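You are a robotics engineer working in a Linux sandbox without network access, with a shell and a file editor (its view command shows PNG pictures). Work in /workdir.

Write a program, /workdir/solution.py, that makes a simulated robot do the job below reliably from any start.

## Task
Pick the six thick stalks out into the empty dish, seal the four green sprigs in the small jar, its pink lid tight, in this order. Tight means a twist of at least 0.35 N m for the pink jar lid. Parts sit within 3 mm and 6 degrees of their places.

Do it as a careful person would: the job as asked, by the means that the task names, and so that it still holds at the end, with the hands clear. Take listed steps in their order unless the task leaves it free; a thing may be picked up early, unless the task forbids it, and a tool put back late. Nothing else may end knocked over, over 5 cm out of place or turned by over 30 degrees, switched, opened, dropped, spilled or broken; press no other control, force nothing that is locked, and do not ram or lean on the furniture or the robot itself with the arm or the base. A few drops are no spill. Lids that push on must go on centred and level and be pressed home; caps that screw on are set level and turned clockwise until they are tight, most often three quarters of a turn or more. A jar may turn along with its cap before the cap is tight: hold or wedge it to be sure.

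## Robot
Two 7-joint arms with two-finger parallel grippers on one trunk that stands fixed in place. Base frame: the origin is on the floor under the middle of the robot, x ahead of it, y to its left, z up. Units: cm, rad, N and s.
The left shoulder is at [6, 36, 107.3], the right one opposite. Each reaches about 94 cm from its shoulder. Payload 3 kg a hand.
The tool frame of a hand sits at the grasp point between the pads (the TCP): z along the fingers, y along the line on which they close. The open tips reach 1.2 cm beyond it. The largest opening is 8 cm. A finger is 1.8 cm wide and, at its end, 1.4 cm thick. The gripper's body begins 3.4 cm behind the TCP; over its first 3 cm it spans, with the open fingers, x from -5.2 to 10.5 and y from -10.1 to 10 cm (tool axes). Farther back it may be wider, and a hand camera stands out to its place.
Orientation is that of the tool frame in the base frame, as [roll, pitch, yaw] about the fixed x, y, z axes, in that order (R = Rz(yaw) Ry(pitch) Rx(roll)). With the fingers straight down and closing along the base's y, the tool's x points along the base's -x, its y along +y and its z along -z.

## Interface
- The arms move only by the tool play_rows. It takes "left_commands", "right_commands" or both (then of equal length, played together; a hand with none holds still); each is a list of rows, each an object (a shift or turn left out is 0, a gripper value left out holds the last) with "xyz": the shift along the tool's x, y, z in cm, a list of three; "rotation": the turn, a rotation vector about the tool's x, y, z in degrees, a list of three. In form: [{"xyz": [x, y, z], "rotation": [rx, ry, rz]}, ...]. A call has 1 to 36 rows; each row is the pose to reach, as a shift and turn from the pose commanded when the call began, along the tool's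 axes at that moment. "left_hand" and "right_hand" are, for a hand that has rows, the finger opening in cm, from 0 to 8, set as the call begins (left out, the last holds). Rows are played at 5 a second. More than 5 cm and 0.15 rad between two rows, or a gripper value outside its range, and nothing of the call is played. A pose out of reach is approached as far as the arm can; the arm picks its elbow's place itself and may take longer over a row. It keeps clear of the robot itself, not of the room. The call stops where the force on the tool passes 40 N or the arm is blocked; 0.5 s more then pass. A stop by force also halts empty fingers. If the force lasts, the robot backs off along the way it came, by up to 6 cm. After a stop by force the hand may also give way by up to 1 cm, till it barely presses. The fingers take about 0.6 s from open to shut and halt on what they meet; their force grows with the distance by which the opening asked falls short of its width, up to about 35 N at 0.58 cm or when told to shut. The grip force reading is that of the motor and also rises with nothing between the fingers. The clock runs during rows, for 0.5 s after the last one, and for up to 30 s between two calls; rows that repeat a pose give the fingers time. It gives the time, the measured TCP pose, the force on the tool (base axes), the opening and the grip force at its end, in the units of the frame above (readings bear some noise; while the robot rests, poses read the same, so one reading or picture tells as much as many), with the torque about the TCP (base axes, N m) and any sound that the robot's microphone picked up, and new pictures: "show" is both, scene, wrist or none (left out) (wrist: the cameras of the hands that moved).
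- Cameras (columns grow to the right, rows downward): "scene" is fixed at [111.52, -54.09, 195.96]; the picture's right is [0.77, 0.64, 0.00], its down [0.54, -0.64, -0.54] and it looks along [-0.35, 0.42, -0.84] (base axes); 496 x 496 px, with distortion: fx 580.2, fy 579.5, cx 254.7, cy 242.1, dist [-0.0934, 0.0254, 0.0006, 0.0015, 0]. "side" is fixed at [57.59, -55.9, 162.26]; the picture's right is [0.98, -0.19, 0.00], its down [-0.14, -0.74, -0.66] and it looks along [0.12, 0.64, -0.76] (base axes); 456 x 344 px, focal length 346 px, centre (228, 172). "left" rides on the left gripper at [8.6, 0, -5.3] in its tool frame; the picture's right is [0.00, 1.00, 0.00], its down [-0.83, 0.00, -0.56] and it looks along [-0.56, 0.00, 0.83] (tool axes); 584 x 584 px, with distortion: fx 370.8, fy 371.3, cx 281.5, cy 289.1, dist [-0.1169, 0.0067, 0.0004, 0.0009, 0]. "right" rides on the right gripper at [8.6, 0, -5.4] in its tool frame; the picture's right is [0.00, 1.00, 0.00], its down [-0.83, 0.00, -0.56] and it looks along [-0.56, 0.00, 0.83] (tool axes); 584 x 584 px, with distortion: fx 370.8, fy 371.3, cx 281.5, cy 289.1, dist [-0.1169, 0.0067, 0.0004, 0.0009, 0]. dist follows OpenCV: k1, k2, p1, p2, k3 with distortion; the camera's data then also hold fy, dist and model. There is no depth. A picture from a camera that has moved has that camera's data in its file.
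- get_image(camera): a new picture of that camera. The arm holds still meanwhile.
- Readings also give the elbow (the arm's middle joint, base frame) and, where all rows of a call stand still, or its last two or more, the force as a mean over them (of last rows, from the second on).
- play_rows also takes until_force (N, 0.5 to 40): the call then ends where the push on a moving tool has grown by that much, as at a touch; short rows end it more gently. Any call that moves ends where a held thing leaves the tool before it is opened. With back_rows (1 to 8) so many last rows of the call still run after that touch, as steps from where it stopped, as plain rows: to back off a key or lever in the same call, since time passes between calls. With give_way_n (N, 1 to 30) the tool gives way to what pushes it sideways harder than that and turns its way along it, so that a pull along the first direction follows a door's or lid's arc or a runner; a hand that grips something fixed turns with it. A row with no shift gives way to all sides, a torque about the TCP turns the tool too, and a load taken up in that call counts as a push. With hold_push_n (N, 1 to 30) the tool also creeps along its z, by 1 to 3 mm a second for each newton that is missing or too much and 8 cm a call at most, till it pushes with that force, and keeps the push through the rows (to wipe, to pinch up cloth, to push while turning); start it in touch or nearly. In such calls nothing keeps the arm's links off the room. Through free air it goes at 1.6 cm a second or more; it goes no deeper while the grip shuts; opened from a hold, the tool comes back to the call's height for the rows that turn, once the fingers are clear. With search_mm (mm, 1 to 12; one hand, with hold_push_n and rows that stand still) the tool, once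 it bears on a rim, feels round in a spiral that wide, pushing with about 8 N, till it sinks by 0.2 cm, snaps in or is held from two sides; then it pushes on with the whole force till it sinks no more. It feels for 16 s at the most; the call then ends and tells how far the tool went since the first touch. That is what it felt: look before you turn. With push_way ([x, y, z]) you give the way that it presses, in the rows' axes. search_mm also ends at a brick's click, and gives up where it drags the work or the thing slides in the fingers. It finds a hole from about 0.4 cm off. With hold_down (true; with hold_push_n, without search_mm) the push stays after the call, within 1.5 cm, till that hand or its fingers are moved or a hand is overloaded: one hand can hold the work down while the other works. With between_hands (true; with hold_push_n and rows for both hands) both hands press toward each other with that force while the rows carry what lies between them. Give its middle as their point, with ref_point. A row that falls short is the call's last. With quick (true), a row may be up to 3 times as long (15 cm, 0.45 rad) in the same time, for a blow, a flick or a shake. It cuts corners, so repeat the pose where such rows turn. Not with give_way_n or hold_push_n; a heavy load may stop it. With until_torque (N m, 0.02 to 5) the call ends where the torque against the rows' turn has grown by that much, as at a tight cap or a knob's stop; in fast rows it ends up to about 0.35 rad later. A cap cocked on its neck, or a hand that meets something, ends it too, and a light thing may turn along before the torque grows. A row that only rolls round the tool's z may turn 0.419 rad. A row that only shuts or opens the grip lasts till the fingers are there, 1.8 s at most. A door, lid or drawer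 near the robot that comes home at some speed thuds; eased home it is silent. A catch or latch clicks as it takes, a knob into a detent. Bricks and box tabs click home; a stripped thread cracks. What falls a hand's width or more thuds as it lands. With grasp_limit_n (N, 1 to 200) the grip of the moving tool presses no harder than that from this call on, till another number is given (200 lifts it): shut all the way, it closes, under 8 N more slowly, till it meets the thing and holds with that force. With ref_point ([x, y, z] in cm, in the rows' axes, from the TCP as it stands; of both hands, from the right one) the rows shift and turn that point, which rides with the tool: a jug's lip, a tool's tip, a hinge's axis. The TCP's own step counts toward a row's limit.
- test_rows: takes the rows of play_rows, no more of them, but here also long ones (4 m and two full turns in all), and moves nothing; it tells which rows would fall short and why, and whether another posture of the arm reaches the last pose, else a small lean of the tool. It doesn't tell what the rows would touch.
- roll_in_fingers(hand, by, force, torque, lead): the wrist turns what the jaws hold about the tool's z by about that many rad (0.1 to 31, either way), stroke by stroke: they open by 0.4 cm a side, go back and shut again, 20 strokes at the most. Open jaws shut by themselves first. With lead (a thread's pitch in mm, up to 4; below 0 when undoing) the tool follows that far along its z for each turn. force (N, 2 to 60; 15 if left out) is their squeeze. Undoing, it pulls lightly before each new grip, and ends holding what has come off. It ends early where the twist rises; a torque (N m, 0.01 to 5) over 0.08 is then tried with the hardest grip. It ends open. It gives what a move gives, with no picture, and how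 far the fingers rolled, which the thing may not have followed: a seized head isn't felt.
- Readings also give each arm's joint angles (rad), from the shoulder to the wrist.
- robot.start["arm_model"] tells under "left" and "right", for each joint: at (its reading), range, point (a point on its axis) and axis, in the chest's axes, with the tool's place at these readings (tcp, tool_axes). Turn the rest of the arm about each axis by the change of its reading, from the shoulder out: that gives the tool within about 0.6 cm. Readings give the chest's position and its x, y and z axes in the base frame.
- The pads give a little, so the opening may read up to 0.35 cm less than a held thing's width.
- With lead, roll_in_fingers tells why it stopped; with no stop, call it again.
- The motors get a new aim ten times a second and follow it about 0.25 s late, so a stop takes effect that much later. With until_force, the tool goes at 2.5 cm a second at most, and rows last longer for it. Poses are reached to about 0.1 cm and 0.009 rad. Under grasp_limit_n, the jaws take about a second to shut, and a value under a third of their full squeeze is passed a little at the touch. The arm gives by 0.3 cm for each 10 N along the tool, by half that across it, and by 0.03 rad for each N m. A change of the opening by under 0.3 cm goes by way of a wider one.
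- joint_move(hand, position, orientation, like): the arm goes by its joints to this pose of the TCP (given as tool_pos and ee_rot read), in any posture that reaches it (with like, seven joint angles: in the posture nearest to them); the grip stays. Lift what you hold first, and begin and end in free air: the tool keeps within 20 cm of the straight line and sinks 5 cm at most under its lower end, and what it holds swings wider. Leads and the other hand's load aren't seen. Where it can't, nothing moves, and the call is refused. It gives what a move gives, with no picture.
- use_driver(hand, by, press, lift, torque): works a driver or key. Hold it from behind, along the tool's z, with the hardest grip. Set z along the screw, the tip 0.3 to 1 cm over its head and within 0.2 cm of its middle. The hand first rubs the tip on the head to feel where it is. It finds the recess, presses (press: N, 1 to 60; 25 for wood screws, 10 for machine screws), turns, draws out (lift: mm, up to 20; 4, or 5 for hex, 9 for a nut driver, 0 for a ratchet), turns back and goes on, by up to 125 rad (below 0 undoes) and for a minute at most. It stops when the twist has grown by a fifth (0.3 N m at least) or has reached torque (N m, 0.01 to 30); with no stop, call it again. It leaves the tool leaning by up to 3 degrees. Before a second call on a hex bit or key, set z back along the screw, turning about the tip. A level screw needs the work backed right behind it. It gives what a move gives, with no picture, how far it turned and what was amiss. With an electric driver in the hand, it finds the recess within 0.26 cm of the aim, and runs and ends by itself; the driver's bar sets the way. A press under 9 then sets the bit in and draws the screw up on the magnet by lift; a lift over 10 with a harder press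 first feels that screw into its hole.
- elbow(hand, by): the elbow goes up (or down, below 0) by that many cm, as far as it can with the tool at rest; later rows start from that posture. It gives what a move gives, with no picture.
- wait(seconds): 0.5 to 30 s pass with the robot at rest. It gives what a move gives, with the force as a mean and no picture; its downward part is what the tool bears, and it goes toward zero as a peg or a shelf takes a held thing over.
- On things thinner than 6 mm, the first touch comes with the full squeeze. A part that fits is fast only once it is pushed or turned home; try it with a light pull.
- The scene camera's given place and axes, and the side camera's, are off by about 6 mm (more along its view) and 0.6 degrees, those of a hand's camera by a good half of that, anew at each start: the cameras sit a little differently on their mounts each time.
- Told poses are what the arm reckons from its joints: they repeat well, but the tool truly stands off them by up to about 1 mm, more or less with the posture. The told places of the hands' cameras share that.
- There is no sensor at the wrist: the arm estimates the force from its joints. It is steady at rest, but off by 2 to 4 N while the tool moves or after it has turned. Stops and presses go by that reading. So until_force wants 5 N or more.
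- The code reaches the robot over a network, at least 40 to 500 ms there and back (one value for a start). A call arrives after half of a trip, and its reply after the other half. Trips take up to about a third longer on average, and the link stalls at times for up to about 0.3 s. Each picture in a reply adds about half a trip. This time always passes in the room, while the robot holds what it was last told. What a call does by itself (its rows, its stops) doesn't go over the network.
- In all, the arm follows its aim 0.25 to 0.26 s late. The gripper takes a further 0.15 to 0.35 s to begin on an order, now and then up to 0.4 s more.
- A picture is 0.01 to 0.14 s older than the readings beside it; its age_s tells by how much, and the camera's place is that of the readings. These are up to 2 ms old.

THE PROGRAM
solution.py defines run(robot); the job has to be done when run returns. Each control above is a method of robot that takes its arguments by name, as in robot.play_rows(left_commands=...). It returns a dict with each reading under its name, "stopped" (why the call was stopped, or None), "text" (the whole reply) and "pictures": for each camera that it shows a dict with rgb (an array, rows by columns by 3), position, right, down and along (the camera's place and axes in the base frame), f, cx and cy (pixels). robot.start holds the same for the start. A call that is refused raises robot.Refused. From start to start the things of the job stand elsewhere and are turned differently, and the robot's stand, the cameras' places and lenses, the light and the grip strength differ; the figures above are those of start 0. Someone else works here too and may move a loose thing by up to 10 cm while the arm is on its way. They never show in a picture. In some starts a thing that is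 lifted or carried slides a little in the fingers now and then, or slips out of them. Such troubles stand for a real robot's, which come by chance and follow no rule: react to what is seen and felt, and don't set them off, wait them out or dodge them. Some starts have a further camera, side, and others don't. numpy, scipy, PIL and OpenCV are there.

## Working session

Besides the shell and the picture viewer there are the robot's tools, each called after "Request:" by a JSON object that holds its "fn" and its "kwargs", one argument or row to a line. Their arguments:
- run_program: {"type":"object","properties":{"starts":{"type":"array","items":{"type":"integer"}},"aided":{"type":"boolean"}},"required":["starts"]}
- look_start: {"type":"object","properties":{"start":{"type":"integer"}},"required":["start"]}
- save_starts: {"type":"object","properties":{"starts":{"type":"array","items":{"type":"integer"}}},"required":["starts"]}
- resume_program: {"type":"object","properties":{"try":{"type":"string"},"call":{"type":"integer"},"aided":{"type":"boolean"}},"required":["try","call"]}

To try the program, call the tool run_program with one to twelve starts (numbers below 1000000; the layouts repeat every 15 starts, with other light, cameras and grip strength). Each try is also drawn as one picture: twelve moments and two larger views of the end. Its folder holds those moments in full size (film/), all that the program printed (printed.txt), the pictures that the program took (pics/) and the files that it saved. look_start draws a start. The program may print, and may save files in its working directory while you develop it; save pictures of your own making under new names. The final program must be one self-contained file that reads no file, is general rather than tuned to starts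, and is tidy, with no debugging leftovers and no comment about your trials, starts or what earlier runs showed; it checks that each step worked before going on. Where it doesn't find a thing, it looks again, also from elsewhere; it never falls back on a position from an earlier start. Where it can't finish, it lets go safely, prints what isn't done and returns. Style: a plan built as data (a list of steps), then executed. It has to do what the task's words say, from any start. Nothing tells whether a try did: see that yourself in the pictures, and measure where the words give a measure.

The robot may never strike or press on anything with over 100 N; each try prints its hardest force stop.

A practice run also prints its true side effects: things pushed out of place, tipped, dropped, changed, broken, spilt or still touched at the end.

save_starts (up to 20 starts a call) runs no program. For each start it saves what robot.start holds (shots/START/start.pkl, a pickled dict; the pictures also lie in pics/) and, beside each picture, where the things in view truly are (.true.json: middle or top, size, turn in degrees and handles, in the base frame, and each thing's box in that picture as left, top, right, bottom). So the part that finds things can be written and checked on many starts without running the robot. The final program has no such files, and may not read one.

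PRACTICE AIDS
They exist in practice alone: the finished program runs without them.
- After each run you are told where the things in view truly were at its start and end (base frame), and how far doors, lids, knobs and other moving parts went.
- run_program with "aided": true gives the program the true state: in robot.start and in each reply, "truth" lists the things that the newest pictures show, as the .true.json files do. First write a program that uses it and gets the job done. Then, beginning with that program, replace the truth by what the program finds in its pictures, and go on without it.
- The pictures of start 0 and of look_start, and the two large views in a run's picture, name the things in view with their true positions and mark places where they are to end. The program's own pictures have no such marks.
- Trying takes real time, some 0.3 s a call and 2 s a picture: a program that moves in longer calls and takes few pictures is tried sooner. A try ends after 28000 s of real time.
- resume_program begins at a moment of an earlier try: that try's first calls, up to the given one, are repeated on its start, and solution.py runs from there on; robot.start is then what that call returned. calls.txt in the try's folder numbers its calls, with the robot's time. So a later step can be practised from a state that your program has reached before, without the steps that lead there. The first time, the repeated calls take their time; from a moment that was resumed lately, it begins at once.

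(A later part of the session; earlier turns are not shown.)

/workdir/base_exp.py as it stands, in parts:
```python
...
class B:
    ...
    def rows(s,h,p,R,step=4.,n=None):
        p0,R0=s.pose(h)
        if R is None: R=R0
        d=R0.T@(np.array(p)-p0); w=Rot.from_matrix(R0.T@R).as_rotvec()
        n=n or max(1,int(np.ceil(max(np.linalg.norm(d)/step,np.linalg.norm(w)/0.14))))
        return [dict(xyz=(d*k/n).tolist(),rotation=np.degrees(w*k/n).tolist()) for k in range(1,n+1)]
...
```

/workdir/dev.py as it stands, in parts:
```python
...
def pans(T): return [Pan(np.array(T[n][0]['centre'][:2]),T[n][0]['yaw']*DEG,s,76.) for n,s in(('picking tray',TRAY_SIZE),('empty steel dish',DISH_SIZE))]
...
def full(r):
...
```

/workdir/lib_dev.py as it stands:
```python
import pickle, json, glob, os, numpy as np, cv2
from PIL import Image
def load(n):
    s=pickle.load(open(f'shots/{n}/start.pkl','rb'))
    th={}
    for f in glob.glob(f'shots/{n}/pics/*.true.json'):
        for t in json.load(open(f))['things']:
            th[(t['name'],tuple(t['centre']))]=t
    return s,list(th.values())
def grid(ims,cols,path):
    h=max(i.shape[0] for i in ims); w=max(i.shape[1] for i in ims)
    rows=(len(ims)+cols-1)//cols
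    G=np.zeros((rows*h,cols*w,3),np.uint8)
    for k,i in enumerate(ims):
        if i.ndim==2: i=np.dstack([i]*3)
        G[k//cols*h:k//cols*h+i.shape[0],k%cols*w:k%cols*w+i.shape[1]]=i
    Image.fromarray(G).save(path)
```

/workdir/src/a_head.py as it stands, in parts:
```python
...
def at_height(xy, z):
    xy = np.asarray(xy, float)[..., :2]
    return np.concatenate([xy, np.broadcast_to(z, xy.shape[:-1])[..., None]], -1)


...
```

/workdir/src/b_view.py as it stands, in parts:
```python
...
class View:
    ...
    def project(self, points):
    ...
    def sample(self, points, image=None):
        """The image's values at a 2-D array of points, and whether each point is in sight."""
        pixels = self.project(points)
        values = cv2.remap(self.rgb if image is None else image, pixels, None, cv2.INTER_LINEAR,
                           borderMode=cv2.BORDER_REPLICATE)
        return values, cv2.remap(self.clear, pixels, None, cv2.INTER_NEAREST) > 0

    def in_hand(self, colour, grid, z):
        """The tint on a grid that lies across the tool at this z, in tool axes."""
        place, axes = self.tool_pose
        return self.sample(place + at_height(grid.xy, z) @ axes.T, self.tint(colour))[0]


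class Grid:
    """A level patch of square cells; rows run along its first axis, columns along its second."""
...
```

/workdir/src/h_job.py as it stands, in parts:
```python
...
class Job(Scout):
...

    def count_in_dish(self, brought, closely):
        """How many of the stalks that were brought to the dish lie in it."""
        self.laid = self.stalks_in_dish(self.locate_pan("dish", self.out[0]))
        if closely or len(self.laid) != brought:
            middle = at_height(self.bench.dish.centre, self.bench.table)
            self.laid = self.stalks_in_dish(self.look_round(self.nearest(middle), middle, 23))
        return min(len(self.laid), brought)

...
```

```bash
cd /workdir && cat src/d_find.py src/e_small.py dbg.py; cat dev.py t9.py t10.py
```

```text
# ---------------------------------------------------------------- finding vessels

@dataclass(eq=False)
class Pan:
    """The tray or the dish: a rounded rectangle with a flat flange."""
    centre: np.ndarray
    yaw: float
    size: tuple
    table: float

    @property
    def top(self):
        return self.table + self.size[2]

    @property
    def axes(self):
        return np.array([heading(self.yaw), heading(self.yaw + np.pi / 2)])

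    @property
    def ways(self):
        return np.vstack([self.axes, -self.axes])

    def facing(self, yaw):
        """The same pan, with its short axis pointing the way that is nearer to yaw."""
        return replace(self, yaw=yaw + wrap(self.yaw - yaw, np.pi))

    def outside(self, xy):
        """The distance outside the flange's outer edge, below zero within it."""
        over = abs((np.asarray(xy)[..., :2] - self.centre) @ self.axes.T) - np.divide(self.size[:2], 2) + PAN_CORNER
        u, v = over[..., 0], over[..., 1]
        return np.hypot(np.maximum(u, 0), np.maximum(v, 0)) + np.minimum(np.maximum(u, v), 0) - PAN_CORNER

    def outline(self):
        """Points along the outer edge, and the outward directions there."""
        corners = (np.divide(self.size[:2], 2) - PAN_CORNER) * np.array([(1, 1), (-1, 1), (-1, -1), (1, -1), (1, 1)])
        spine = np.concatenate([[a] * 8 + list(np.linspace(a, b, 24)) for a, b in zip(corners, corners[1:])])
        normals = heading(np.concatenate([k + np.minimum(np.arange(32) / 8, 1) for k in range(4)]) * np.pi / 2)
        return self.centre + (spine + PAN_CORNER * normals) @ self.axes, normals @ self.axes

    def walls(self, xy):
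        """The height of the flange and the sloping wall; zero off them."""
        return np.interp(-self.outside(xy), [0, PAN_FLANGE, PAN_WALL], [self.top, self.top, self.table], 0, 0)

    def shows(self, points, eye):
        """Whether points are not hidden by the pan from this eye."""
        at_rim = self.outside(points + (eye - points) * (self.top - points[..., 2:]) / (eye[2] - points[..., 2:]))
        return np.where(self.outside(points) < -2, at_rim < -PAN_FLANGE, at_rim > 0.1) | (points[..., 2] > self.top)


def surfaces(points):
    """The heights at which the matched points above the floor gather, the commonest first."""
    heights = points[points[:, 2] > 40, 2]
    while len(heights) > 9:
        levels = np.arange(heights.min(), heights.max() + 0.02, 0.02)
        level = levels[np.exp(-((heights[:, None] - levels) / 0.2) ** 2).sum(0).argmax()]
        yield level
        heights = heights[abs(heights - level) > 0.7]


def fit_pan(views, pan, least_seen=0.6):
    """Move a pan's outline onto the bright edge of its flange. Returns it with its score."""
    def moved(x):
        return replace(pan, centre=pan.centre + x[:2], yaw=pan.yaw + x[2] / 15)

    def score(x, reach):
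        guess = moved(x)
        points, normals = guess.outline()
        pairs = at_height([points - reach * normals, points + reach * normals], guess.top - 0.2)
        samples = (view.sample(pairs, view.light) for view in views)
        step, seen = fuse((np.tanh(1.5 * (light[0] - light[1])), ok.all(0)) for light, ok in samples)
        return step.sum() / max((seen > 0).sum(), least_seen * len(step)) - 0.01 * x @ x

    change, value = np.zeros(3), 0.0
    for reach in (0.6, 0.15):
        change, value = climb(lambda x: score(x, reach), change, reach)
    return moved(change), value


def find_pan(views, size, table, grid, avoid=None):
    """Search the grid for a pan of this size that does not overlap avoid."""
    def edges(view):
        light, ok = view.sample(at_height(grid.xy, table + size[2] - 0.2), view.light)
        slope = np.array(np.gradient(blur(light, 1.2)))
        return slope / (np.hypot(*slope) + 0.08), ok

    slope = fuse(map(edges, views), 0.3)[0]
    patch = Grid((0, 0), 21, grid.cell, bearing(grid.axes[0]))
    allowed = True if avoid is None else avoid.outside(grid.xy) > size[0] / 2 - 2.5
    guesses = []
    for yaw in np.arange(-90, 90, 3) * DEG:
        gap = Pan(np.zeros(2), yaw, size, table).outside(patch.xy)
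        kernels = np.gradient(ramp(-gap, -0.3, 0.3))
        match = sum(cv2.filter2D(s, -1, k, borderType=cv2.BORDER_CONSTANT) for s, k in zip(slope, kernels)) * allowed
        guesses.append((match.max(), Pan(grid.xy.reshape(-1, 2)[match.argmax()], yaw, size, table)))
    fits = [fit_pan(views, pan) for _, pan in sorted(guesses, key=lambda g: -g[0])[:3]]
    pan, score = max(fits, key=lambda fit: fit[1])
    pan.score = score #DBG
    return pan if score > 0.45 else None


def ring_votes(view, grid, z, radius):
    """For each cell, how well a thin bright ring around it shows at this height, and how much of it is in sight."""
    light, ok = view.sample(at_height(grid.xy, z), view.light)
    light = blur(light, 1.0 if grid.cell > 0.07 else 1.5)
    uu, uv, vv = (cv2.Sobel(light, -1, k, 2 - k, ksize=3) / 4 for k in range(3))
    weight = ok * (uu + vv < 0) / (np.hypot(uu - vv, 2 * uv) + 0.012)
    patch = Grid((0, 0), radius + 0.3, grid.cell)
    ring, angle = np.exp(-((norm(patch.xy) - radius) / 0.08) ** 2), 2 * bearing(patch.xy)
    ring /= ring.sum()
    votes = -sum(cv2.filter2D(np.float32(part * weight), -1, ring * wave)
                 for part, wave in ((uu - vv, np.cos(angle)), (2 * uv, np.sin(angle))))
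    seen = cv2.filter2D(np.float32(ok), -1, ring)
    return votes / np.maximum(seen, 0.3), np.maximum(seen, 0)


def find_mouth(views, grid, z, radius):
    """The likeliest place of a glass jar's open mouth, and its score."""
    def layer(view):
        votes, seen = ring_votes(view, grid, z - 0.16, radius)
        return votes, seen * np.minimum(1, (24 / norm(at_height(grid.xy, z) - view.eye)) ** 2)

    votes = fuse(map(layer, views), 0.5)[0]
    return grid.xy.reshape(-1, 2)[votes.argmax()], votes.max()


def fit_lid(views, centre, z):
    """Fit the outline of a level lid whose top is at z. Returns its middle and the score."""
    normals = heading(np.arange(0, 360, 5) * DEG)
    images = [np.log(blur(view.rgb[..., 0], 0.8) + 10) + view.tint("pink") for view in views]

    def score(xy, reach):
        layers = []
        for view, image in zip(views, images):
            facing = ((view.eye[:2] - xy - LID_RADIUS * normals) * normals).sum(1) > 0
            pairs = [xy + (LID_RADIUS + side * reach) * normals for side in (-1, 1)]
            value, ok = view.sample(at_height(pairs, z - 0.05 - (LID_HEIGHT - 0.05) * facing), image)
            layers.append((np.tanh(value[0] - value[1]), ok.all(0)))
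        step, seen = fuse(layers)
        return step.sum() / max((seen > 0).sum(), 0.6 * len(step))

    value = 0.0
    for reach in (0.7, 0.25, 0.08):
        centre, value = climb(lambda xy: score(xy, reach), centre[:2], reach)
    return centre, value


# ---------------------------------------------------------------- finding stalks and sprigs

@dataclass(eq=False)
class Piece:
    """A stalk or a sprig lying on a surface at the height floor."""
    kind: str
    centre: np.ndarray
    yaw: float
    floor: float
    score: float
    length: float
    leaves: tuple = None
    put_down: int = 0

    @property
    def width(self):
        return STALK_WIDTH if self.kind == "stalk" else SPRIG_WIDTH

    @property
    def spine(self):
        """Seven points along the piece's axis."""
        steps = np.linspace(-0.5, 0.5, 7)[:, None] * (self.length - self.width)
        return at_height(self.centre + steps * heading(self.yaw), self.floor + self.width / 2)

    def distance(self, xy):
        """The distance from the piece's axis."""
        offset = abs((xy[..., :2] - self.centre) @ np.array([heading(self.yaw), heading(self.yaw + np.pi / 2)]).T)
        return np.hypot(np.maximum(offset[..., 0] - (self.length - self.width) / 2, 0), offset[..., 1])

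    def matches(self, other):
        """Whether the other may be another sighting of this piece."""
        aligned = self.kind == "sprig" or abs(wrap(self.yaw - other.yaw, np.pi)) < 0.45
        return self.kind == other.kind and aligned and self.distance(other.centre) < 1.0

    def litter(self, xy):
        """How surely leaves lie at these places near the piece."""
        if self.leaves is None:
            return np.zeros(xy.shape[:-1])
        grid, share = self.leaves
        return share[grid.cells(xy)] * (self.distance(xy) > 0.4)


def floor_at(pans, xy):
    return pans[0].table + PAN_FLOOR * np.any([pan.outside(xy) < -2 for pan in pans], 0)


def sightings(views, pans, grid, lift):
    """For each view that sees some of the grid: the view, the grid's points and how well it sees each."""
    points = at_height(grid.xy, floor_at(pans, grid.xy) + lift)
    for view in views:
        weight = np.float32(view.sample(points, view.light)[1])
        seen = points[weight > 0]
        weight[weight > 0] = np.all([pan.shows(seen, view.eye) for pan in pans], 0) * np.minimum(
            1, (26 / norm(seen - view.eye)) ** 4)
        if weight.max() > 0.1:
            yield view, points, weight


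def grain(rgb):
    """The direction across the local edges as (cos, sin) of twice its angle, short where it is unclear."""
    level = np.log(blur(rgb, 0.7) + 10)
    u, v = np.gradient(level, axis=(0, 1))
    uu, uv, vv = (blur(product.mean(2), 0.8) for product in (u * u, u * v, v * v))
    return np.array([uu - vv, 2 * uv]) / (uu + vv + 1e-4)


def trimmed(stalk):
    """The stalk with the middle and the length that its ends give, if both lie bare."""
    grid, tan = stalk.leaves
    steps = np.arange(-110, 111) * 0.05
    line = stalk.centre + steps[:, None] * heading(stalk.yaw)
    band = line + np.linspace(-0.2, 0.2, 5)[:, None, None] * heading(stalk.yaw + np.pi / 2)
    runs = ndimage.label(tan[grid.cells(band)].max(0) > 0.45)[0]
    run = steps[runs == runs[110]]
    if not runs[110] or not 6.0 < np.ptp(run) < 7.7:
        return stalk
    return replace(stalk, centre=stalk.centre + run.mean() * heading(stalk.yaw), length=np.ptp(run))


def find_stalks(views, pans, grid):
    """Straight tan rods, which leaves may partly cover, the likeliest first."""
    def layer(view, points, weight):
        tan = view.sample(points, view.tint("tan"))[0]
        return np.array([tan, *grain(view.sample(points)[0])]), weight * ~mirror

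    mirror = np.any([abs(pan.outside(grid.xy) + 2.2) < 0.65 for pan in pans], 0)
    maps, seen = fuse(itertools.starmap(layer, sightings(views, pans, grid, STALK_WIDTH / 2)), 0.03)
    if not np.any(seen):
        return []
    maps = np.float32(np.dstack([*maps, seen < 0.05]))
    size = int(np.hypot(*grid.shape)) + 2

    def along(image, length, width):
        return cv2.blur(image, tuple(2 * int(extent / grid.cell / 2) + 1 for extent in (width, length)))

    best, best_yaw = np.zeros(grid.shape, np.float32), np.zeros(grid.shape)
    for angle in np.arange(0, 180, 3):
        spin = cv2.getRotationMatrix2D(grid.middle[::-1].tolist(), -float(angle), 1)
        spin[:, 2] += size / 2 - grid.middle[::-1]
        tan, cos, sin, hidden = cv2.split(cv2.warpAffine(maps, spin, (size, size)))
        lined = -(cos * np.float32(np.cos(2 * angle * DEG)) + sin * np.float32(np.sin(2 * angle * DEG)))
        core = ramp(along(tan, 0.3, 0.25), 0.15, 0.6)
        flank = along(tan, 0.6, 0.3)
        flanks = [np.roll(flank, side * round(0.65 / grid.cell), 1) for side in (-1, 1)]
        bare = core * ramp(along(lined, 0.8, 0.6), 0.35, 0.8) * (1 - 0.25 * (flanks[0] + flanks[1]))
        score = along(bare - 1.5 * np.maximum(1 - core - hidden, 0), 6.2, 0)
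        score = cv2.warpAffine(score, spin, grid.shape[::-1], flags=cv2.INTER_LINEAR | cv2.WARP_INVERSE_MAP)
        best_yaw[score > best] = angle * DEG + bearing(grid.axes[0])
        best = np.maximum(best, score * ~mirror)
    find_stalks.dbg = maps, best.copy() #DBG
    stalks = []
    while best.max() > 0.06 and len(stalks) < 25:
        cell = np.unravel_index(best.argmax(), best.shape)
        centre, yaw = grid.xy[cell], best_yaw[cell]
        stalks.append(trimmed(Piece("stalk", centre, yaw, float(floor_at(pans, centre)), float(best[cell]),
                                    STALK_LENGTH, (grid, maps[..., 0]))))
        offset = abs((grid.xy - centre) @ np.array([heading(yaw), heading(yaw + np.pi / 2)]).T)
        parallel = abs(wrap(best_yaw - yaw, np.pi)) < 20 * DEG
        best[(offset[..., 0] < np.where(parallel, 5.5, 1)) & (offset[..., 1] < 0.5 + 0.08 * offset[..., 0])] = 0
    return stalks


def past_jar(points, eye, jar):
    """Whether points are seen without looking through what lies in the jar."""
    if jar is None:
        return True
    slant = (eye - points)[..., :2] / (eye[2] - points[..., 2:])
    return np.all([norm(points[..., :2] + slant * rise - jar) > JAR_RADIUS for rise in (-1, 0, 2, 4)], 0)


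def blobs(views, pans, grid, colour, lift, jar=None):
    """The patches on which the views agree that they have this colour: (cells' places, agreement)."""
    share = fuse(((view.sample(points, view.tint(colour))[0], weight * past_jar(points, view.eye, jar))
                  for view, points, weight in sightings(views, pans, grid, lift)), 0.03)[0]
    labels, count = ndimage.label(blur(share + np.zeros(grid.shape), 0.12 / grid.cell) > 0.4)
    return [(grid.xy[labels == k], share[labels == k].mean()) for k in range(1, count + 1)]


def find_sprigs(views, pans, grid, jar):
    sprigs = []
    for cells, share in blobs(views, pans, grid, "green", 1.1, jar):
        area = len(cells) * grid.cell ** 2
        if 0.8 < area < 16:
            centre = cells.mean(0)
            axis = np.linalg.eigh(np.cov(cells.T))[1][:, 1]
            ahead = (cells - centre) @ axis > 0
            for part in [cells] if area < 8.5 else [cells[ahead], cells[~ahead]]:
                yaw = bearing(np.linalg.eigh(np.cov(part.T))[1][:, 1])
                sprigs.append(Piece("sprig", part.mean(0), yaw, float(floor_at(pans, centre)),
                                    share * min(area / 4.5, 1), SPRIG_LENGTH))
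    return sorted(sprigs, key=lambda sprig: -sprig.score)


def find_lid(views, pans, grid, lift):
    """The middle of the pink lid whose top is this high, or None."""
    fits = [fit_lid(views, cells.mean(0), floor_at(pans, cells.mean(0)) + lift)
            for cells, _ in blobs(views, pans, grid, "pink", lift) if 12 < len(cells) * grid.cell ** 2 < 50]
    centre, score = max(fits, key=lambda fit: fit[1], default=(None, 0))
    say("lid", centre, score) #DBG
    return centre if score > 0.35 else None


def find_clutter(views, table, grid, unknown):
    """The tops of whatever stands on the unknown cells: space is free where bare table shows behind it."""
    def bare(view):
        light, ok = view.sample(at_height(grid.xy, table), view.light)
        usual = np.percentile(light[ok & unknown] if (ok & unknown).any() else view.light, 40)
        return np.float32((view.light < usual + 0.45) * view.tint("grey"))

    images = [bare(view) for view in views]
    tops, solid = np.zeros(grid.shape), unknown
    for z in table + np.arange(0.5, TRAVEL_HEIGHT - 2, 0.5):
        free, seen = fuse(view.sample(at_height(grid.xy, z), image) for view, image in zip(views, images))
        solid = solid & (free < (0.3 if z < table + 2 else 0.08)) & (seen > 2)
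        tops[solid] = z
    labels, count = ndimage.label(ndimage.binary_opening(tops > table + 1))
    return np.array([0] + [np.percentile(tops[labels == k], 20) + 0.3 for k in range(1, count + 1)])[labels]

import pickle, time, sys, traceback
np.set_printoptions(precision=2, suppress=True, linewidth=200)
LOG = dict(pics=[], sight=[]); TRUTH = {}; CLOCK = [0]; VIEWS = {}; SEEN = set()
def say(*a): print("%4d" % CLOCK[0], *[("%.2f" % x if isinstance(x, (float, np.floating)) else x) for x in a])
def key_of(t): return t["name"]
def note_truth(r):
    for t in r.get("truth") or []:
        ts = TRUTH.setdefault(t["name"], [])
        ts[:] = [o for o in ts if t["name"] in ("thick stalk", "green sprig") and norm(np.subtract(o["centre"], t["centre"])) > 1.5] + [t]
def note_reply(arm):
    r = arm.reply; CLOCK[0] = r["clock"]
    st = r["stopped"]
    LOG.setdefault("q", []).append((CLOCK[0], arm.side, arm.measured()[0], arm.read("joint angles"), float(arm.slack(arm.place, arm.axes)), arm.read("ft_force"), arm.width, sys._getframe(2).f_code.co_name, sys._getframe(3).f_code.co_name))
    if st and "as much as was asked" not in st: say("STOP", arm.side, st, arm.place, arm.width)
    for l in r["text"].split("\n"):
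        if any(w in l for w in ("reach", "sound", "heard", "thud", "crack")): say("TEXT", arm.side, l[:200], sys._getframe(3).f_code.co_name, sys._getframe(4).f_code.co_name)
def note_picture(arm, r):
    note_truth(r); f = sys._getframe(2); tags = []
    while f and f.f_code.co_name != "run": tags.append(f.f_code.co_name); f = f.f_back
    p = r["pictures"][arm.side]; VIEWS[tuple(p["position"])] = len(LOG["pics"])
    LOG["pics"].append(dict(tags=tags, cam=arm.side, pic={k: v for k, v in p.items() if k != "rgb"}, pose=arm.measured(), width=arm.width, truth=r.get("truth"), known=pickle.loads(pickle.dumps(TRUTH)), clock=CLOCK[0], surveys=JOB[0].surveys,
        pans=JOB[0].bench and [(p.centre, p.yaw, p.size, p.table) for p in JOB[0].bench.pans], jar=JOB[0].bench and JOB[0].bench.jar))
def note_sighting(piece, views):
    LOG["sight"].append(dict(piece=(piece.kind, piece.centre, piece.yaw, piece.floor, piece.score, piece.length), views=[VIEWS[tuple(v.told_place)] for v in views]))
def error(name, xy):
    return xy is not None and name in TRUTH and "err %s" % (xy - TRUTH[name][-1]["centre"][:2])
def describe(p):
    s = "%s%.2f@%.1f,%.1f" % (p.kind[:2], p.score, *p.centre)
    ts = TRUTH.get("thick stalk" if p.kind == "stalk" else "green sprig")
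    if ts:
        t = min(ts, key=lambda t: norm(p.centre - t["centre"][:2])); y = t["yaw"] * DEG; d = p.centre - t["centre"][:2]
        s += "(%.1f,%.2f,%d)" % (d @ heading(y), d @ heading(y + np.pi / 2), wrap(p.yaw - y, np.pi) / DEG) if norm(d) < 3.5 else "(none)"
    return s
JOB = []
_init = Job.__init__
def _new(self, robot): _init(self, robot); JOB.append(self)
Job.__init__ = _new
_run = run
def run(robot):
    import io, contextlib
    note_truth(robot.start); t0 = time.time(); out = io.StringIO()
    with contextlib.redirect_stdout(out):
        try: _run(robot)
        except Exception: traceback.print_exc(file=out)
    LOG["cams"] = {a.side: (a.camera.mount, a.camera.cast) for a in JOB[0].arms}
    pickle.dump(LOG, open("meta.pkl", "wb")); text = out.getvalue(); open("log.txt", "w").write(text)
    lines = text.strip().split("\n")
    print("\n".join([l[:110] for l in lines[:-1] if "SETBACK" in l or "Could not" in l][:8] + lines[-1:]), "| real %ds cpu %ds pics %d" % (time.time() - t0, time.process_time(), len(LOG["pics"])))
from lib_dev import *
import time
for _f in sorted(glob.glob('src/*.py')): exec(compile(open(_f).read(),_f,'exec'))
RUNS=sorted(glob.glob('runs/00[678]_start*'),key=lambda r:int(r.split('start')[1])%15)
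def data(r,cal=True):
    L=pickle.load(open(r+'/log.pkl','rb'))
    M={s:Camera() for s in('left','right')}
    if cal: M={k:Camera(m) for k,m in pickle.load(open('v/cal_%s.pkl'%os.path.basename(r),'rb')).items()}
    V=[]
    for l in L:
        v=View(l['pic'],M[l['cam']],l['pose'],l['width']); v.tag=l['tag']; v.cam=l['cam']; V.append(v)
    T={}
    for l in L:
        for t in l['truth'] or []:
            ts=T.setdefault(t['name'],[])
            if not any(norm(np.subtract(t['centre'],o['centre']))<.5 for o in ts): ts.append(t)
    if cal:
        tr=T['picking tray'][0]; g=Grid(tr['centre'],(16,30),.5,tr['yaw']*DEG); loc=abs((g.xy-g.centre)@g.axes.T); P=at_height(g.xy[(loc[...,0]>14)|(loc[...,1]>20)],76)[None]
        for k,c in M.items():
            S=[v.sample(P,v.chroma()) for v in V if v.cam==k]; c.cast=np.median(np.concatenate([s[ok] for s,ok in S]),0)
    return V,T,M
def pans(T): return [Pan(np.array(T[n][0]['centre'][:2]),T[n][0]['yaw']*DEG,s,76.) for n,s in(('picking tray',TRAY_SIZE),('empty steel dish',DISH_SIZE))]
np.set_printoptions(precision=2,suppress=True,linewidth=220)
def say(*a): print(*a)
def full(r):
    r=glob.glob('runs/'+r+'*')[0] if not r.startswith('runs') else r
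    L=pickle.load(open(r+'/meta.pkl','rb')); fs=[f for f in sorted(glob.glob(r+'/pics/*.png'),key=lambda f:int(os.path.basename(f).split('_')[0])) if '/000_' not in f]
    assert len(fs)==len(L['pics']),(len(fs),len(L['pics']))
    C={k:Camera(*v) for k,v in L['cams'].items()}
    import functools
    @functools.lru_cache(40)
    def view(i):
        l=L['pics'][i]; v=View(dict(l['pic'],rgb=np.array(Image.open(fs[i]).convert('RGB'))),C[l['cam']],l['pose'],l['width']); v.l=l; v.i=i
        v.pans=l['pans'] and [Pan(*p) for p in l['pans']]; return v
    L['view']=view; L['idx']=lambda *tags:[i for i,l in enumerate(L['pics']) if all(t in l['tags'] for t in tags)]
    return L
def sheet(L,idx,size=300,cols=6,path='v/a.png'):
    ims=[]
    for i in idx:
        v=L['view'](i); im=cv2.resize(v.rgb,(size,size),interpolation=cv2.INTER_AREA); cv2.putText(im,'%d t%d %s'%(i,v.l['clock'],[t for t in v.l['tags'] if 'look' not in t and '<' not in t][0]),(3,14),0,.45,(0,255,255)); ims.append(im)
    grid(ims,cols,path)
import pickle,sys,numpy as np
np.set_printoptions(precision=2,suppress=True,linewidth=200)
L=pickle.load(open('runs/%s/meta.pkl'%sys.argv[1],'rb'))
for q in L['q']:
    if float(sys.argv[2])<=q[0]<=float(sys.argv[3]): print("%.1f"%q[0],q[1][0],q[2],np.array(q[3]),"%.1f"%q[4],q[5],q[6],q[7],q[8])
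from dev import *
import sys
L=full(sys.argv[1]); t0,t1=float(sys.argv[2]),float(sys.argv[3])
idx=[i for i,p in enumerate(L['pics']) if t0<=p['clock']<=t1]
print([(i,int(L['pics'][i]['clock']),L['pics'][i]['tags'][:3]) for i in idx])
sheet(L,idx,int(sys.argv[4]) if len(sys.argv)>4 else 400,int(sys.argv[5]) if len(sys.argv)>5 else 3)
```

```bash
cd /workdir && ls runs | tail -40; cat > t20.py <<'E'
from dev import *
import sys
ims=[]
for r in sys.argv[1:]:
    L=full(r)
    idx=L['idx']('beside_jar','locate_jar')[:4]
    for i in idx:
        v=L['view'](i); c=v.project(at_height(v.l['jar'],80.5)[None])[0].astype(int)
        im=cv2.getRectSubPix(v.rgb,(260,260),(float(c[0]),float(c[1])))
        ims.append(im)
    while len(ims)%4: ims.append(np.zeros((260,260,3),np.uint8))
grid(ims,4,'v/a.png')
E
python t20.py 027_start105 027_start106 027_start109 027_start112
```

```text
021_start70
022_start75
022_start76
022_start78
022_start79
022_start81
022_start84
022_start86
022_start87
022_start88
022_start89
023_start52
024_start100
024_start101
024_start102
024_start104
024_start86
024_start90
024_start92
024_start95
024_start97
024_start98
025_start0
026_start0
027_start105
027_start106
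027_start107
027_start108
027_start109
027_start110
027_start111
027_start112
027_start114
027_start115
027_start118
027_start119
028_start37
028_start52
028_start67
028_start97
```

View /workdir/v/a.png

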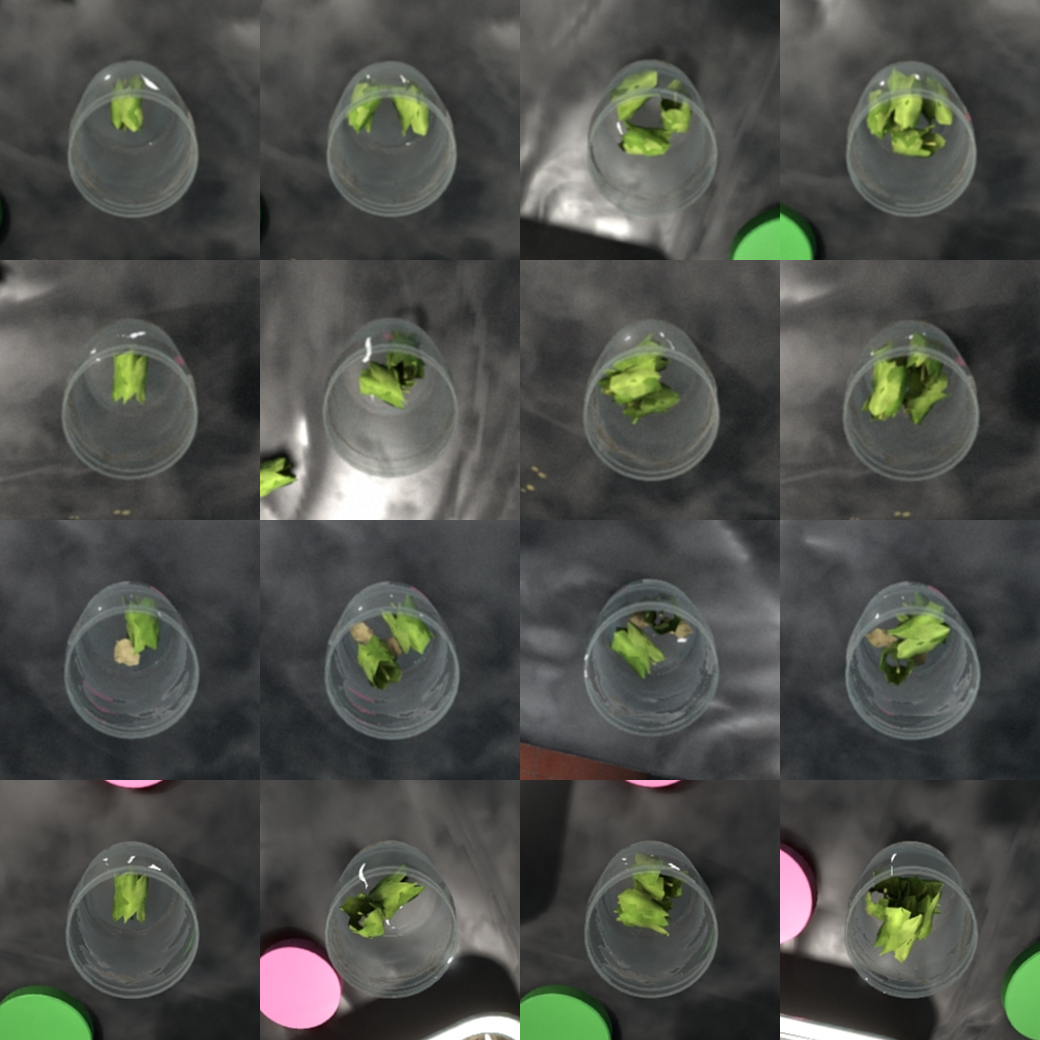

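```bash
cd /workdir && ls runs/027_start109; grep -n "PIECE\|leaves\|SETBACK\|plan\|width" runs/027_start109/log.txt | tail -40
```

```text
calls.txt
film
film.png
log.txt
meta.pkl
pics
printed.txt
solution.py
9: 126   plan l sh-2.4/0.0 sk15 lean[18. -2.] w2.1 c2.5
16: 170   plan l sh-1.6/0.0 sk0 lean[0. 0.] w1.6 c0.6
19: 195   width 0.56
24: 216 PIECE 1 st0.94@54.4,5.4(-0.0,-0.12,0)
27: 226   plan l sh-2.4/0.0 sk-60 lean[-6.  5.] w5.6 cinf
32: 249   plan r sh0.0/0.0 sk0 lean[0. 0.] w1.6 c0.3
35: 279   width 0.53
40: 298 PIECE 2 st0.92@56.6,26.0(-0.0,-0.11,-2)
44: 315   plan l sh0.0/0.0 sk0 lean[0. 0.] w1.6 c0.8
47: 335   width 0.59
52: 355 PIECE 3 st0.59@71.1,15.7(0.0,0.05,-3)
56: 384   plan r sh0.0/0.0 sk0 lean[-12.  -0.] w1.6 c0.8
59: 414   width 0.53
60: 420   leaves 0.00
65: 439 PIECE 4 st0.40@73.3,-1.0(-2.5,0.12,-6)
68: 453   plan r sh1.6/0.0 sk0 lean[6. 0.] w1.6 c1.1
71: 475   width 0.53
72: 481   leaves 0.00
77: 499 PIECE 5 st0.10@70.0,13.0(2.5,1.43,32)
78: 518 SETBACK no stalk lies there
80: 530 PIECE 5 st0.62@70.0,6.0(0.2,0.03,0)
82: 543   plan r sh-2.4/0.0 sk0 lean[0. 0.] w1.6 c0.8
85: 572   width 0.56
86: 579   leaves 0.00
92: 611 PIECE 0 sp0.86@65.9,-3.0(-0.1,0.05,-3)
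94: 620   plan l sh0.0/0.0 sk0 lean[0. 0.] w3.4 c0.2
97: 654   width 1.88
98: 660   leaves 0.19
101: 671 PIECE 1 sp0.75@75.1,13.3(0.0,0.05,-30)
104: 681   plan l sh0.5/0.0 sk-30 lean[0. 0.] w4.0 c3.5
108: 711   plan l sh0.0/0.0 sk0 lean[6. 0.] w2.8 c0.5
111: 732   width 1.91
112: 739   leaves 0.00
115: 750 PIECE 2 sp0.89@82.7,15.1(0.1,-0.05,-6)
118: 760   plan l sh0.0/0.0 sk30 lean[-6. -8.] w4.0 c2.5
121: 790   width 2.41
124: 795 SETBACK the load slipped out of the fingers
127: 811 PIECE 3 sp0.84@82.2,6.3(-0.1,0.07,0)
130: 821   plan l sh0.0/0.0 sk0 lean[-6. -8.] w3.4 c1.0
133: 842   width 1.91
```

```bash
cd /workdir && grep -B1 "leaves" runs/02[2-7]_*/log.txt | grep -v "^--" | paste - - | awk '{print $1,$2,$3,$4,$(NF)}' | sed 's/runs.//; s/.log.txt-//' | awk '$NF>0' ; echo; grep -h "leaves" runs/02[2-7]_*/log.txt | wc -l; python t10.py 027_start109 645 672 500 3
```

```text
022_start76 534 width 0.52 0.06
022_start76 605 width 0.60 0.88
022_start78 431 width 0.53 1.62
022_start79 528 width 0.55 1.16
022_start81 332 width 0.56 0.05
022_start81 457 width 0.53 0.22
022_start81 567 width 0.53 0.27
022_start81 624 width 0.53 0.32
022_start87 745 width 0.52 0.14
022_start88 666 width 1.91 0.64
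024_start100 773 width 1.91 1.65
024_start102 770 width 2.55 1.23
024_start86 549 width 0.60 0.42
024_start90 709 width 0.59 0.16
024_start92 426 width 0.53 1.32
024_start97 584 width 0.49 0.19
027_start105 614 width 0.60 1.86
027_start105 689 width 0.60 0.04
027_start108 400 width 0.60 2.76
027_start108 544 width 0.56 2.59
027_start109 654 width 1.88 0.19
027_start110 605 width 0.53 0.07
027_start111 518 width 0.54 0.09
027_start112 552 width 0.49 0.04
027_start115 936 width 1.89 0.24

136
[(85, 656, ['carries_leaves', 'bring', 'gather']), (86, 660, ['look', 'carries_leaves', 'bring']), (87, 663, ['look', 'locate_jar', 'into_jar']), (88, 671, ['look', 'locate_jar', 'beside_jar'])]
```

View /workdir/v/a.png

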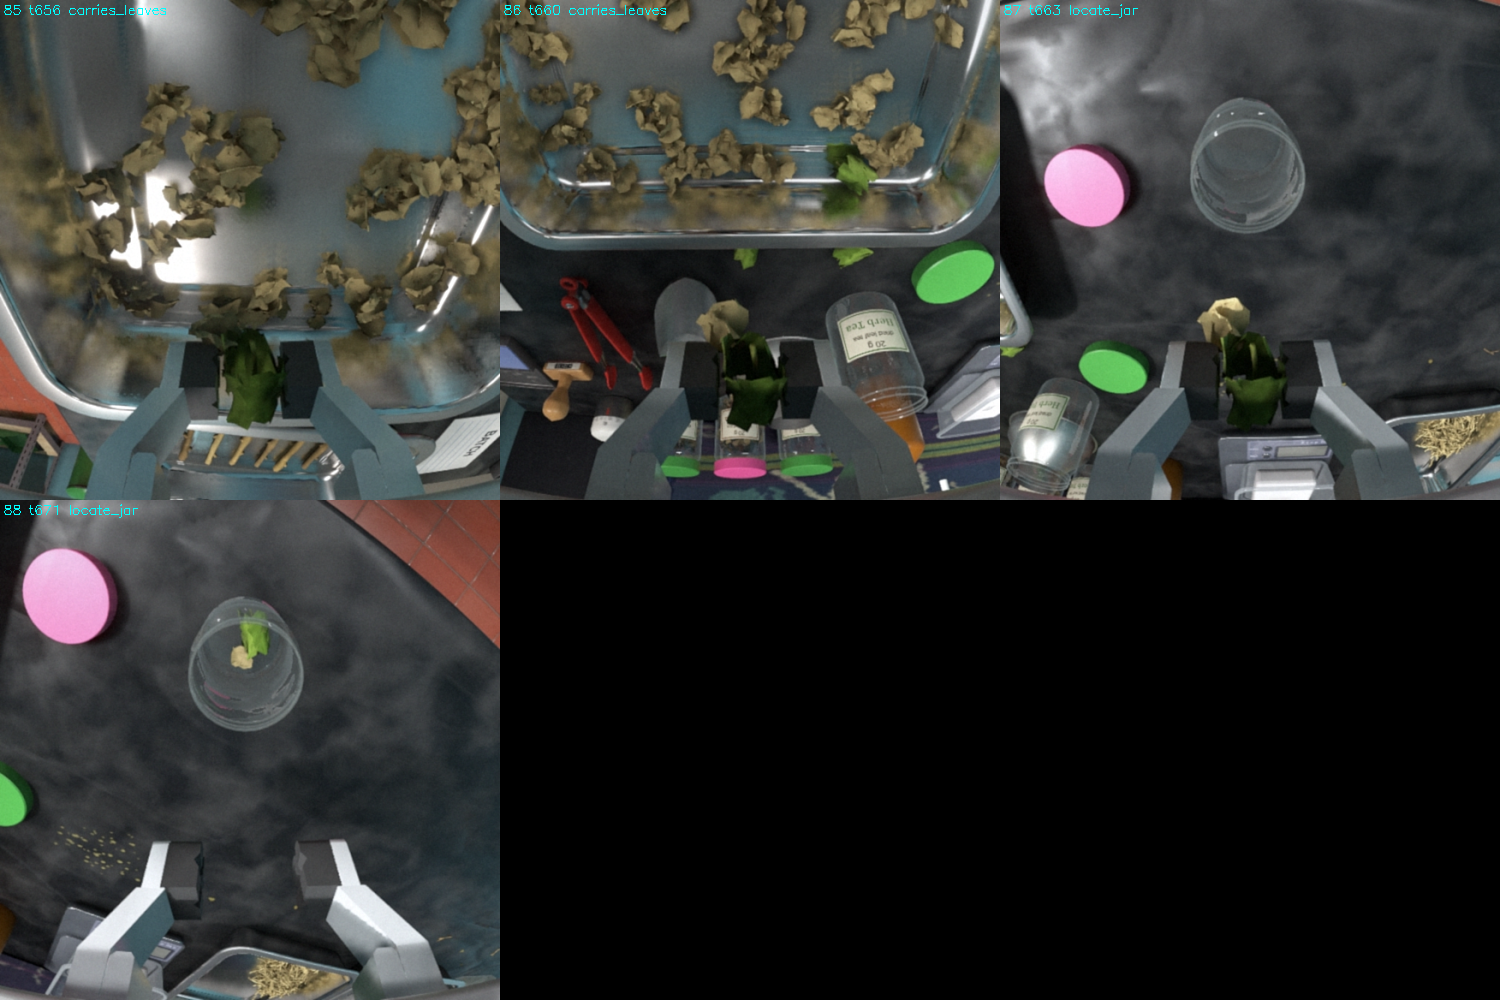

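```bash
cd /workdir && cat > t21.py <<'E'
from dev import *
import sys
ims=[];rows=[]
g=Grid((1, 0), (2.5, 1.5), 0.04)
def area(t): return ndimage.binary_opening((t > 0.3) & (abs(g.xy[..., 1]) > 0.4), iterations=3).sum()*g.cell**2
for r in sorted(glob.glob('runs/02[2-7]_start*')):
    try: L=full(r)
    except Exception as e: continue
    idx=L['idx']('carries_leaves')
    for i in idx:
        if i+1 not in idx or 'look' in L['pics'][i]['tags']: continue
        vs=[L['view'](k) for k in (i,i+1,i+2)]
        t=[v.in_hand("tan",g,0.8) for v in vs]
        a=[area(t[1]),area(np.minimum(t[0],t[1])),area(np.minimum(t[1],t[2]))]
        rows.append((r,i,a))
        if a[0]>0.05 or a[2]>0:
            im=np.hstack([v.rgb[300:500,200:370] for v in vs[1:]]).copy()
            cv2.putText(im,'%s %.2f %.2f %.2f'%(r[14:],*a),(3,14),0,.5,(0,255,255)); ims.append((a[1],im))
print(len(rows),len(ims))
ims=[im for _,im in sorted(ims,key=lambda x:x[0])]
grid(ims[:30],5,'v/a.png'); 
if len(ims)>30: grid(ims[30:],5,'v/b.png')
E
python t21.py
```

```text
136 33
```

View /workdir/v/a.png

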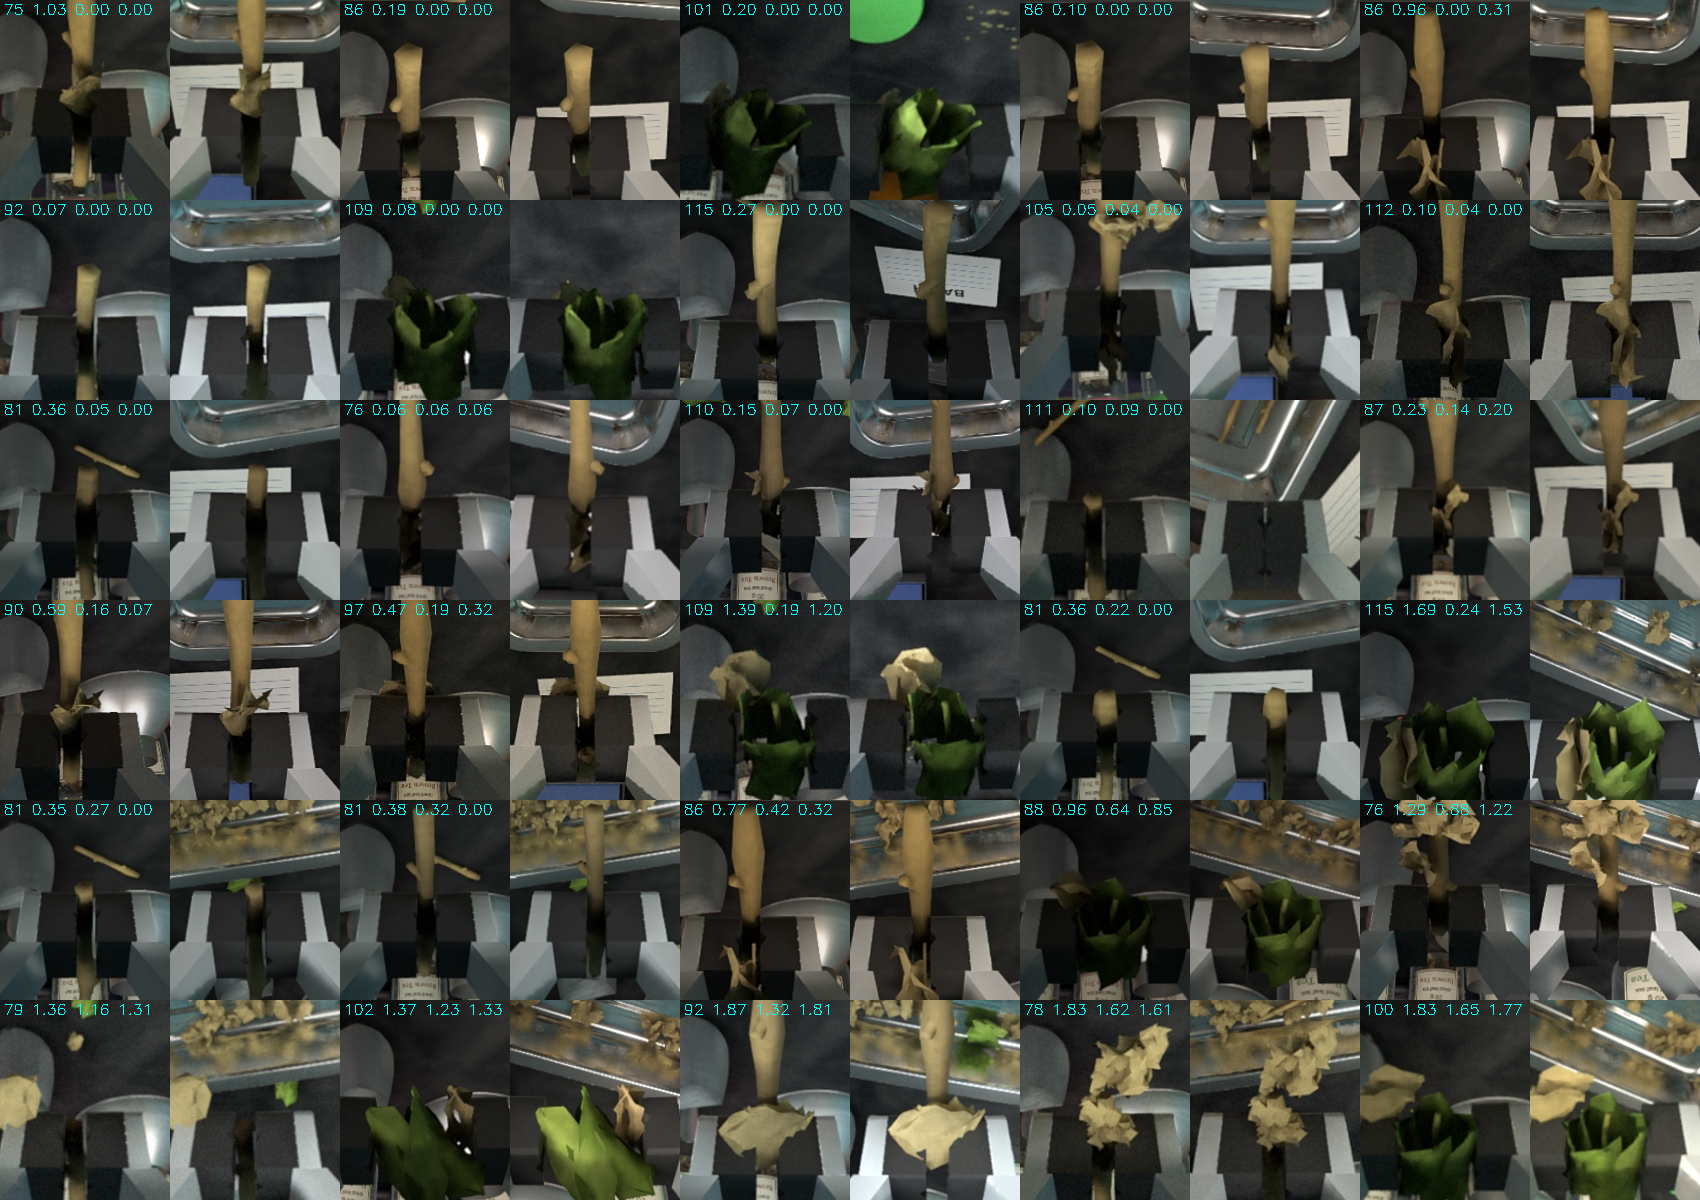

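```bash
cd /workdir && cat > t22.py <<'E'
from dev import *
import sys
ims=[]
for r in sorted(sum([glob.glob('runs/%s_start*'%a) for a in sys.argv[1:]],[])):
    try: L=full(r)
    except Exception as e: continue
    idx=L['idx']('count_in_dish')
    if not idx: continue
    v=L['view'](idx[-1]); d=v.pans[1]
    g=Grid(d.centre,(8,11),0.055,d.yaw)
    im=v.sample(at_height(g.xy,76.6))[0].copy()
    cv2.putText(im,r[5:],(3,14),0,.5,(0,255,255)); ims.append(im)
grid(ims,4,'v/a.png')
E
python t22.py 024 027
```

```text
(no output)
```

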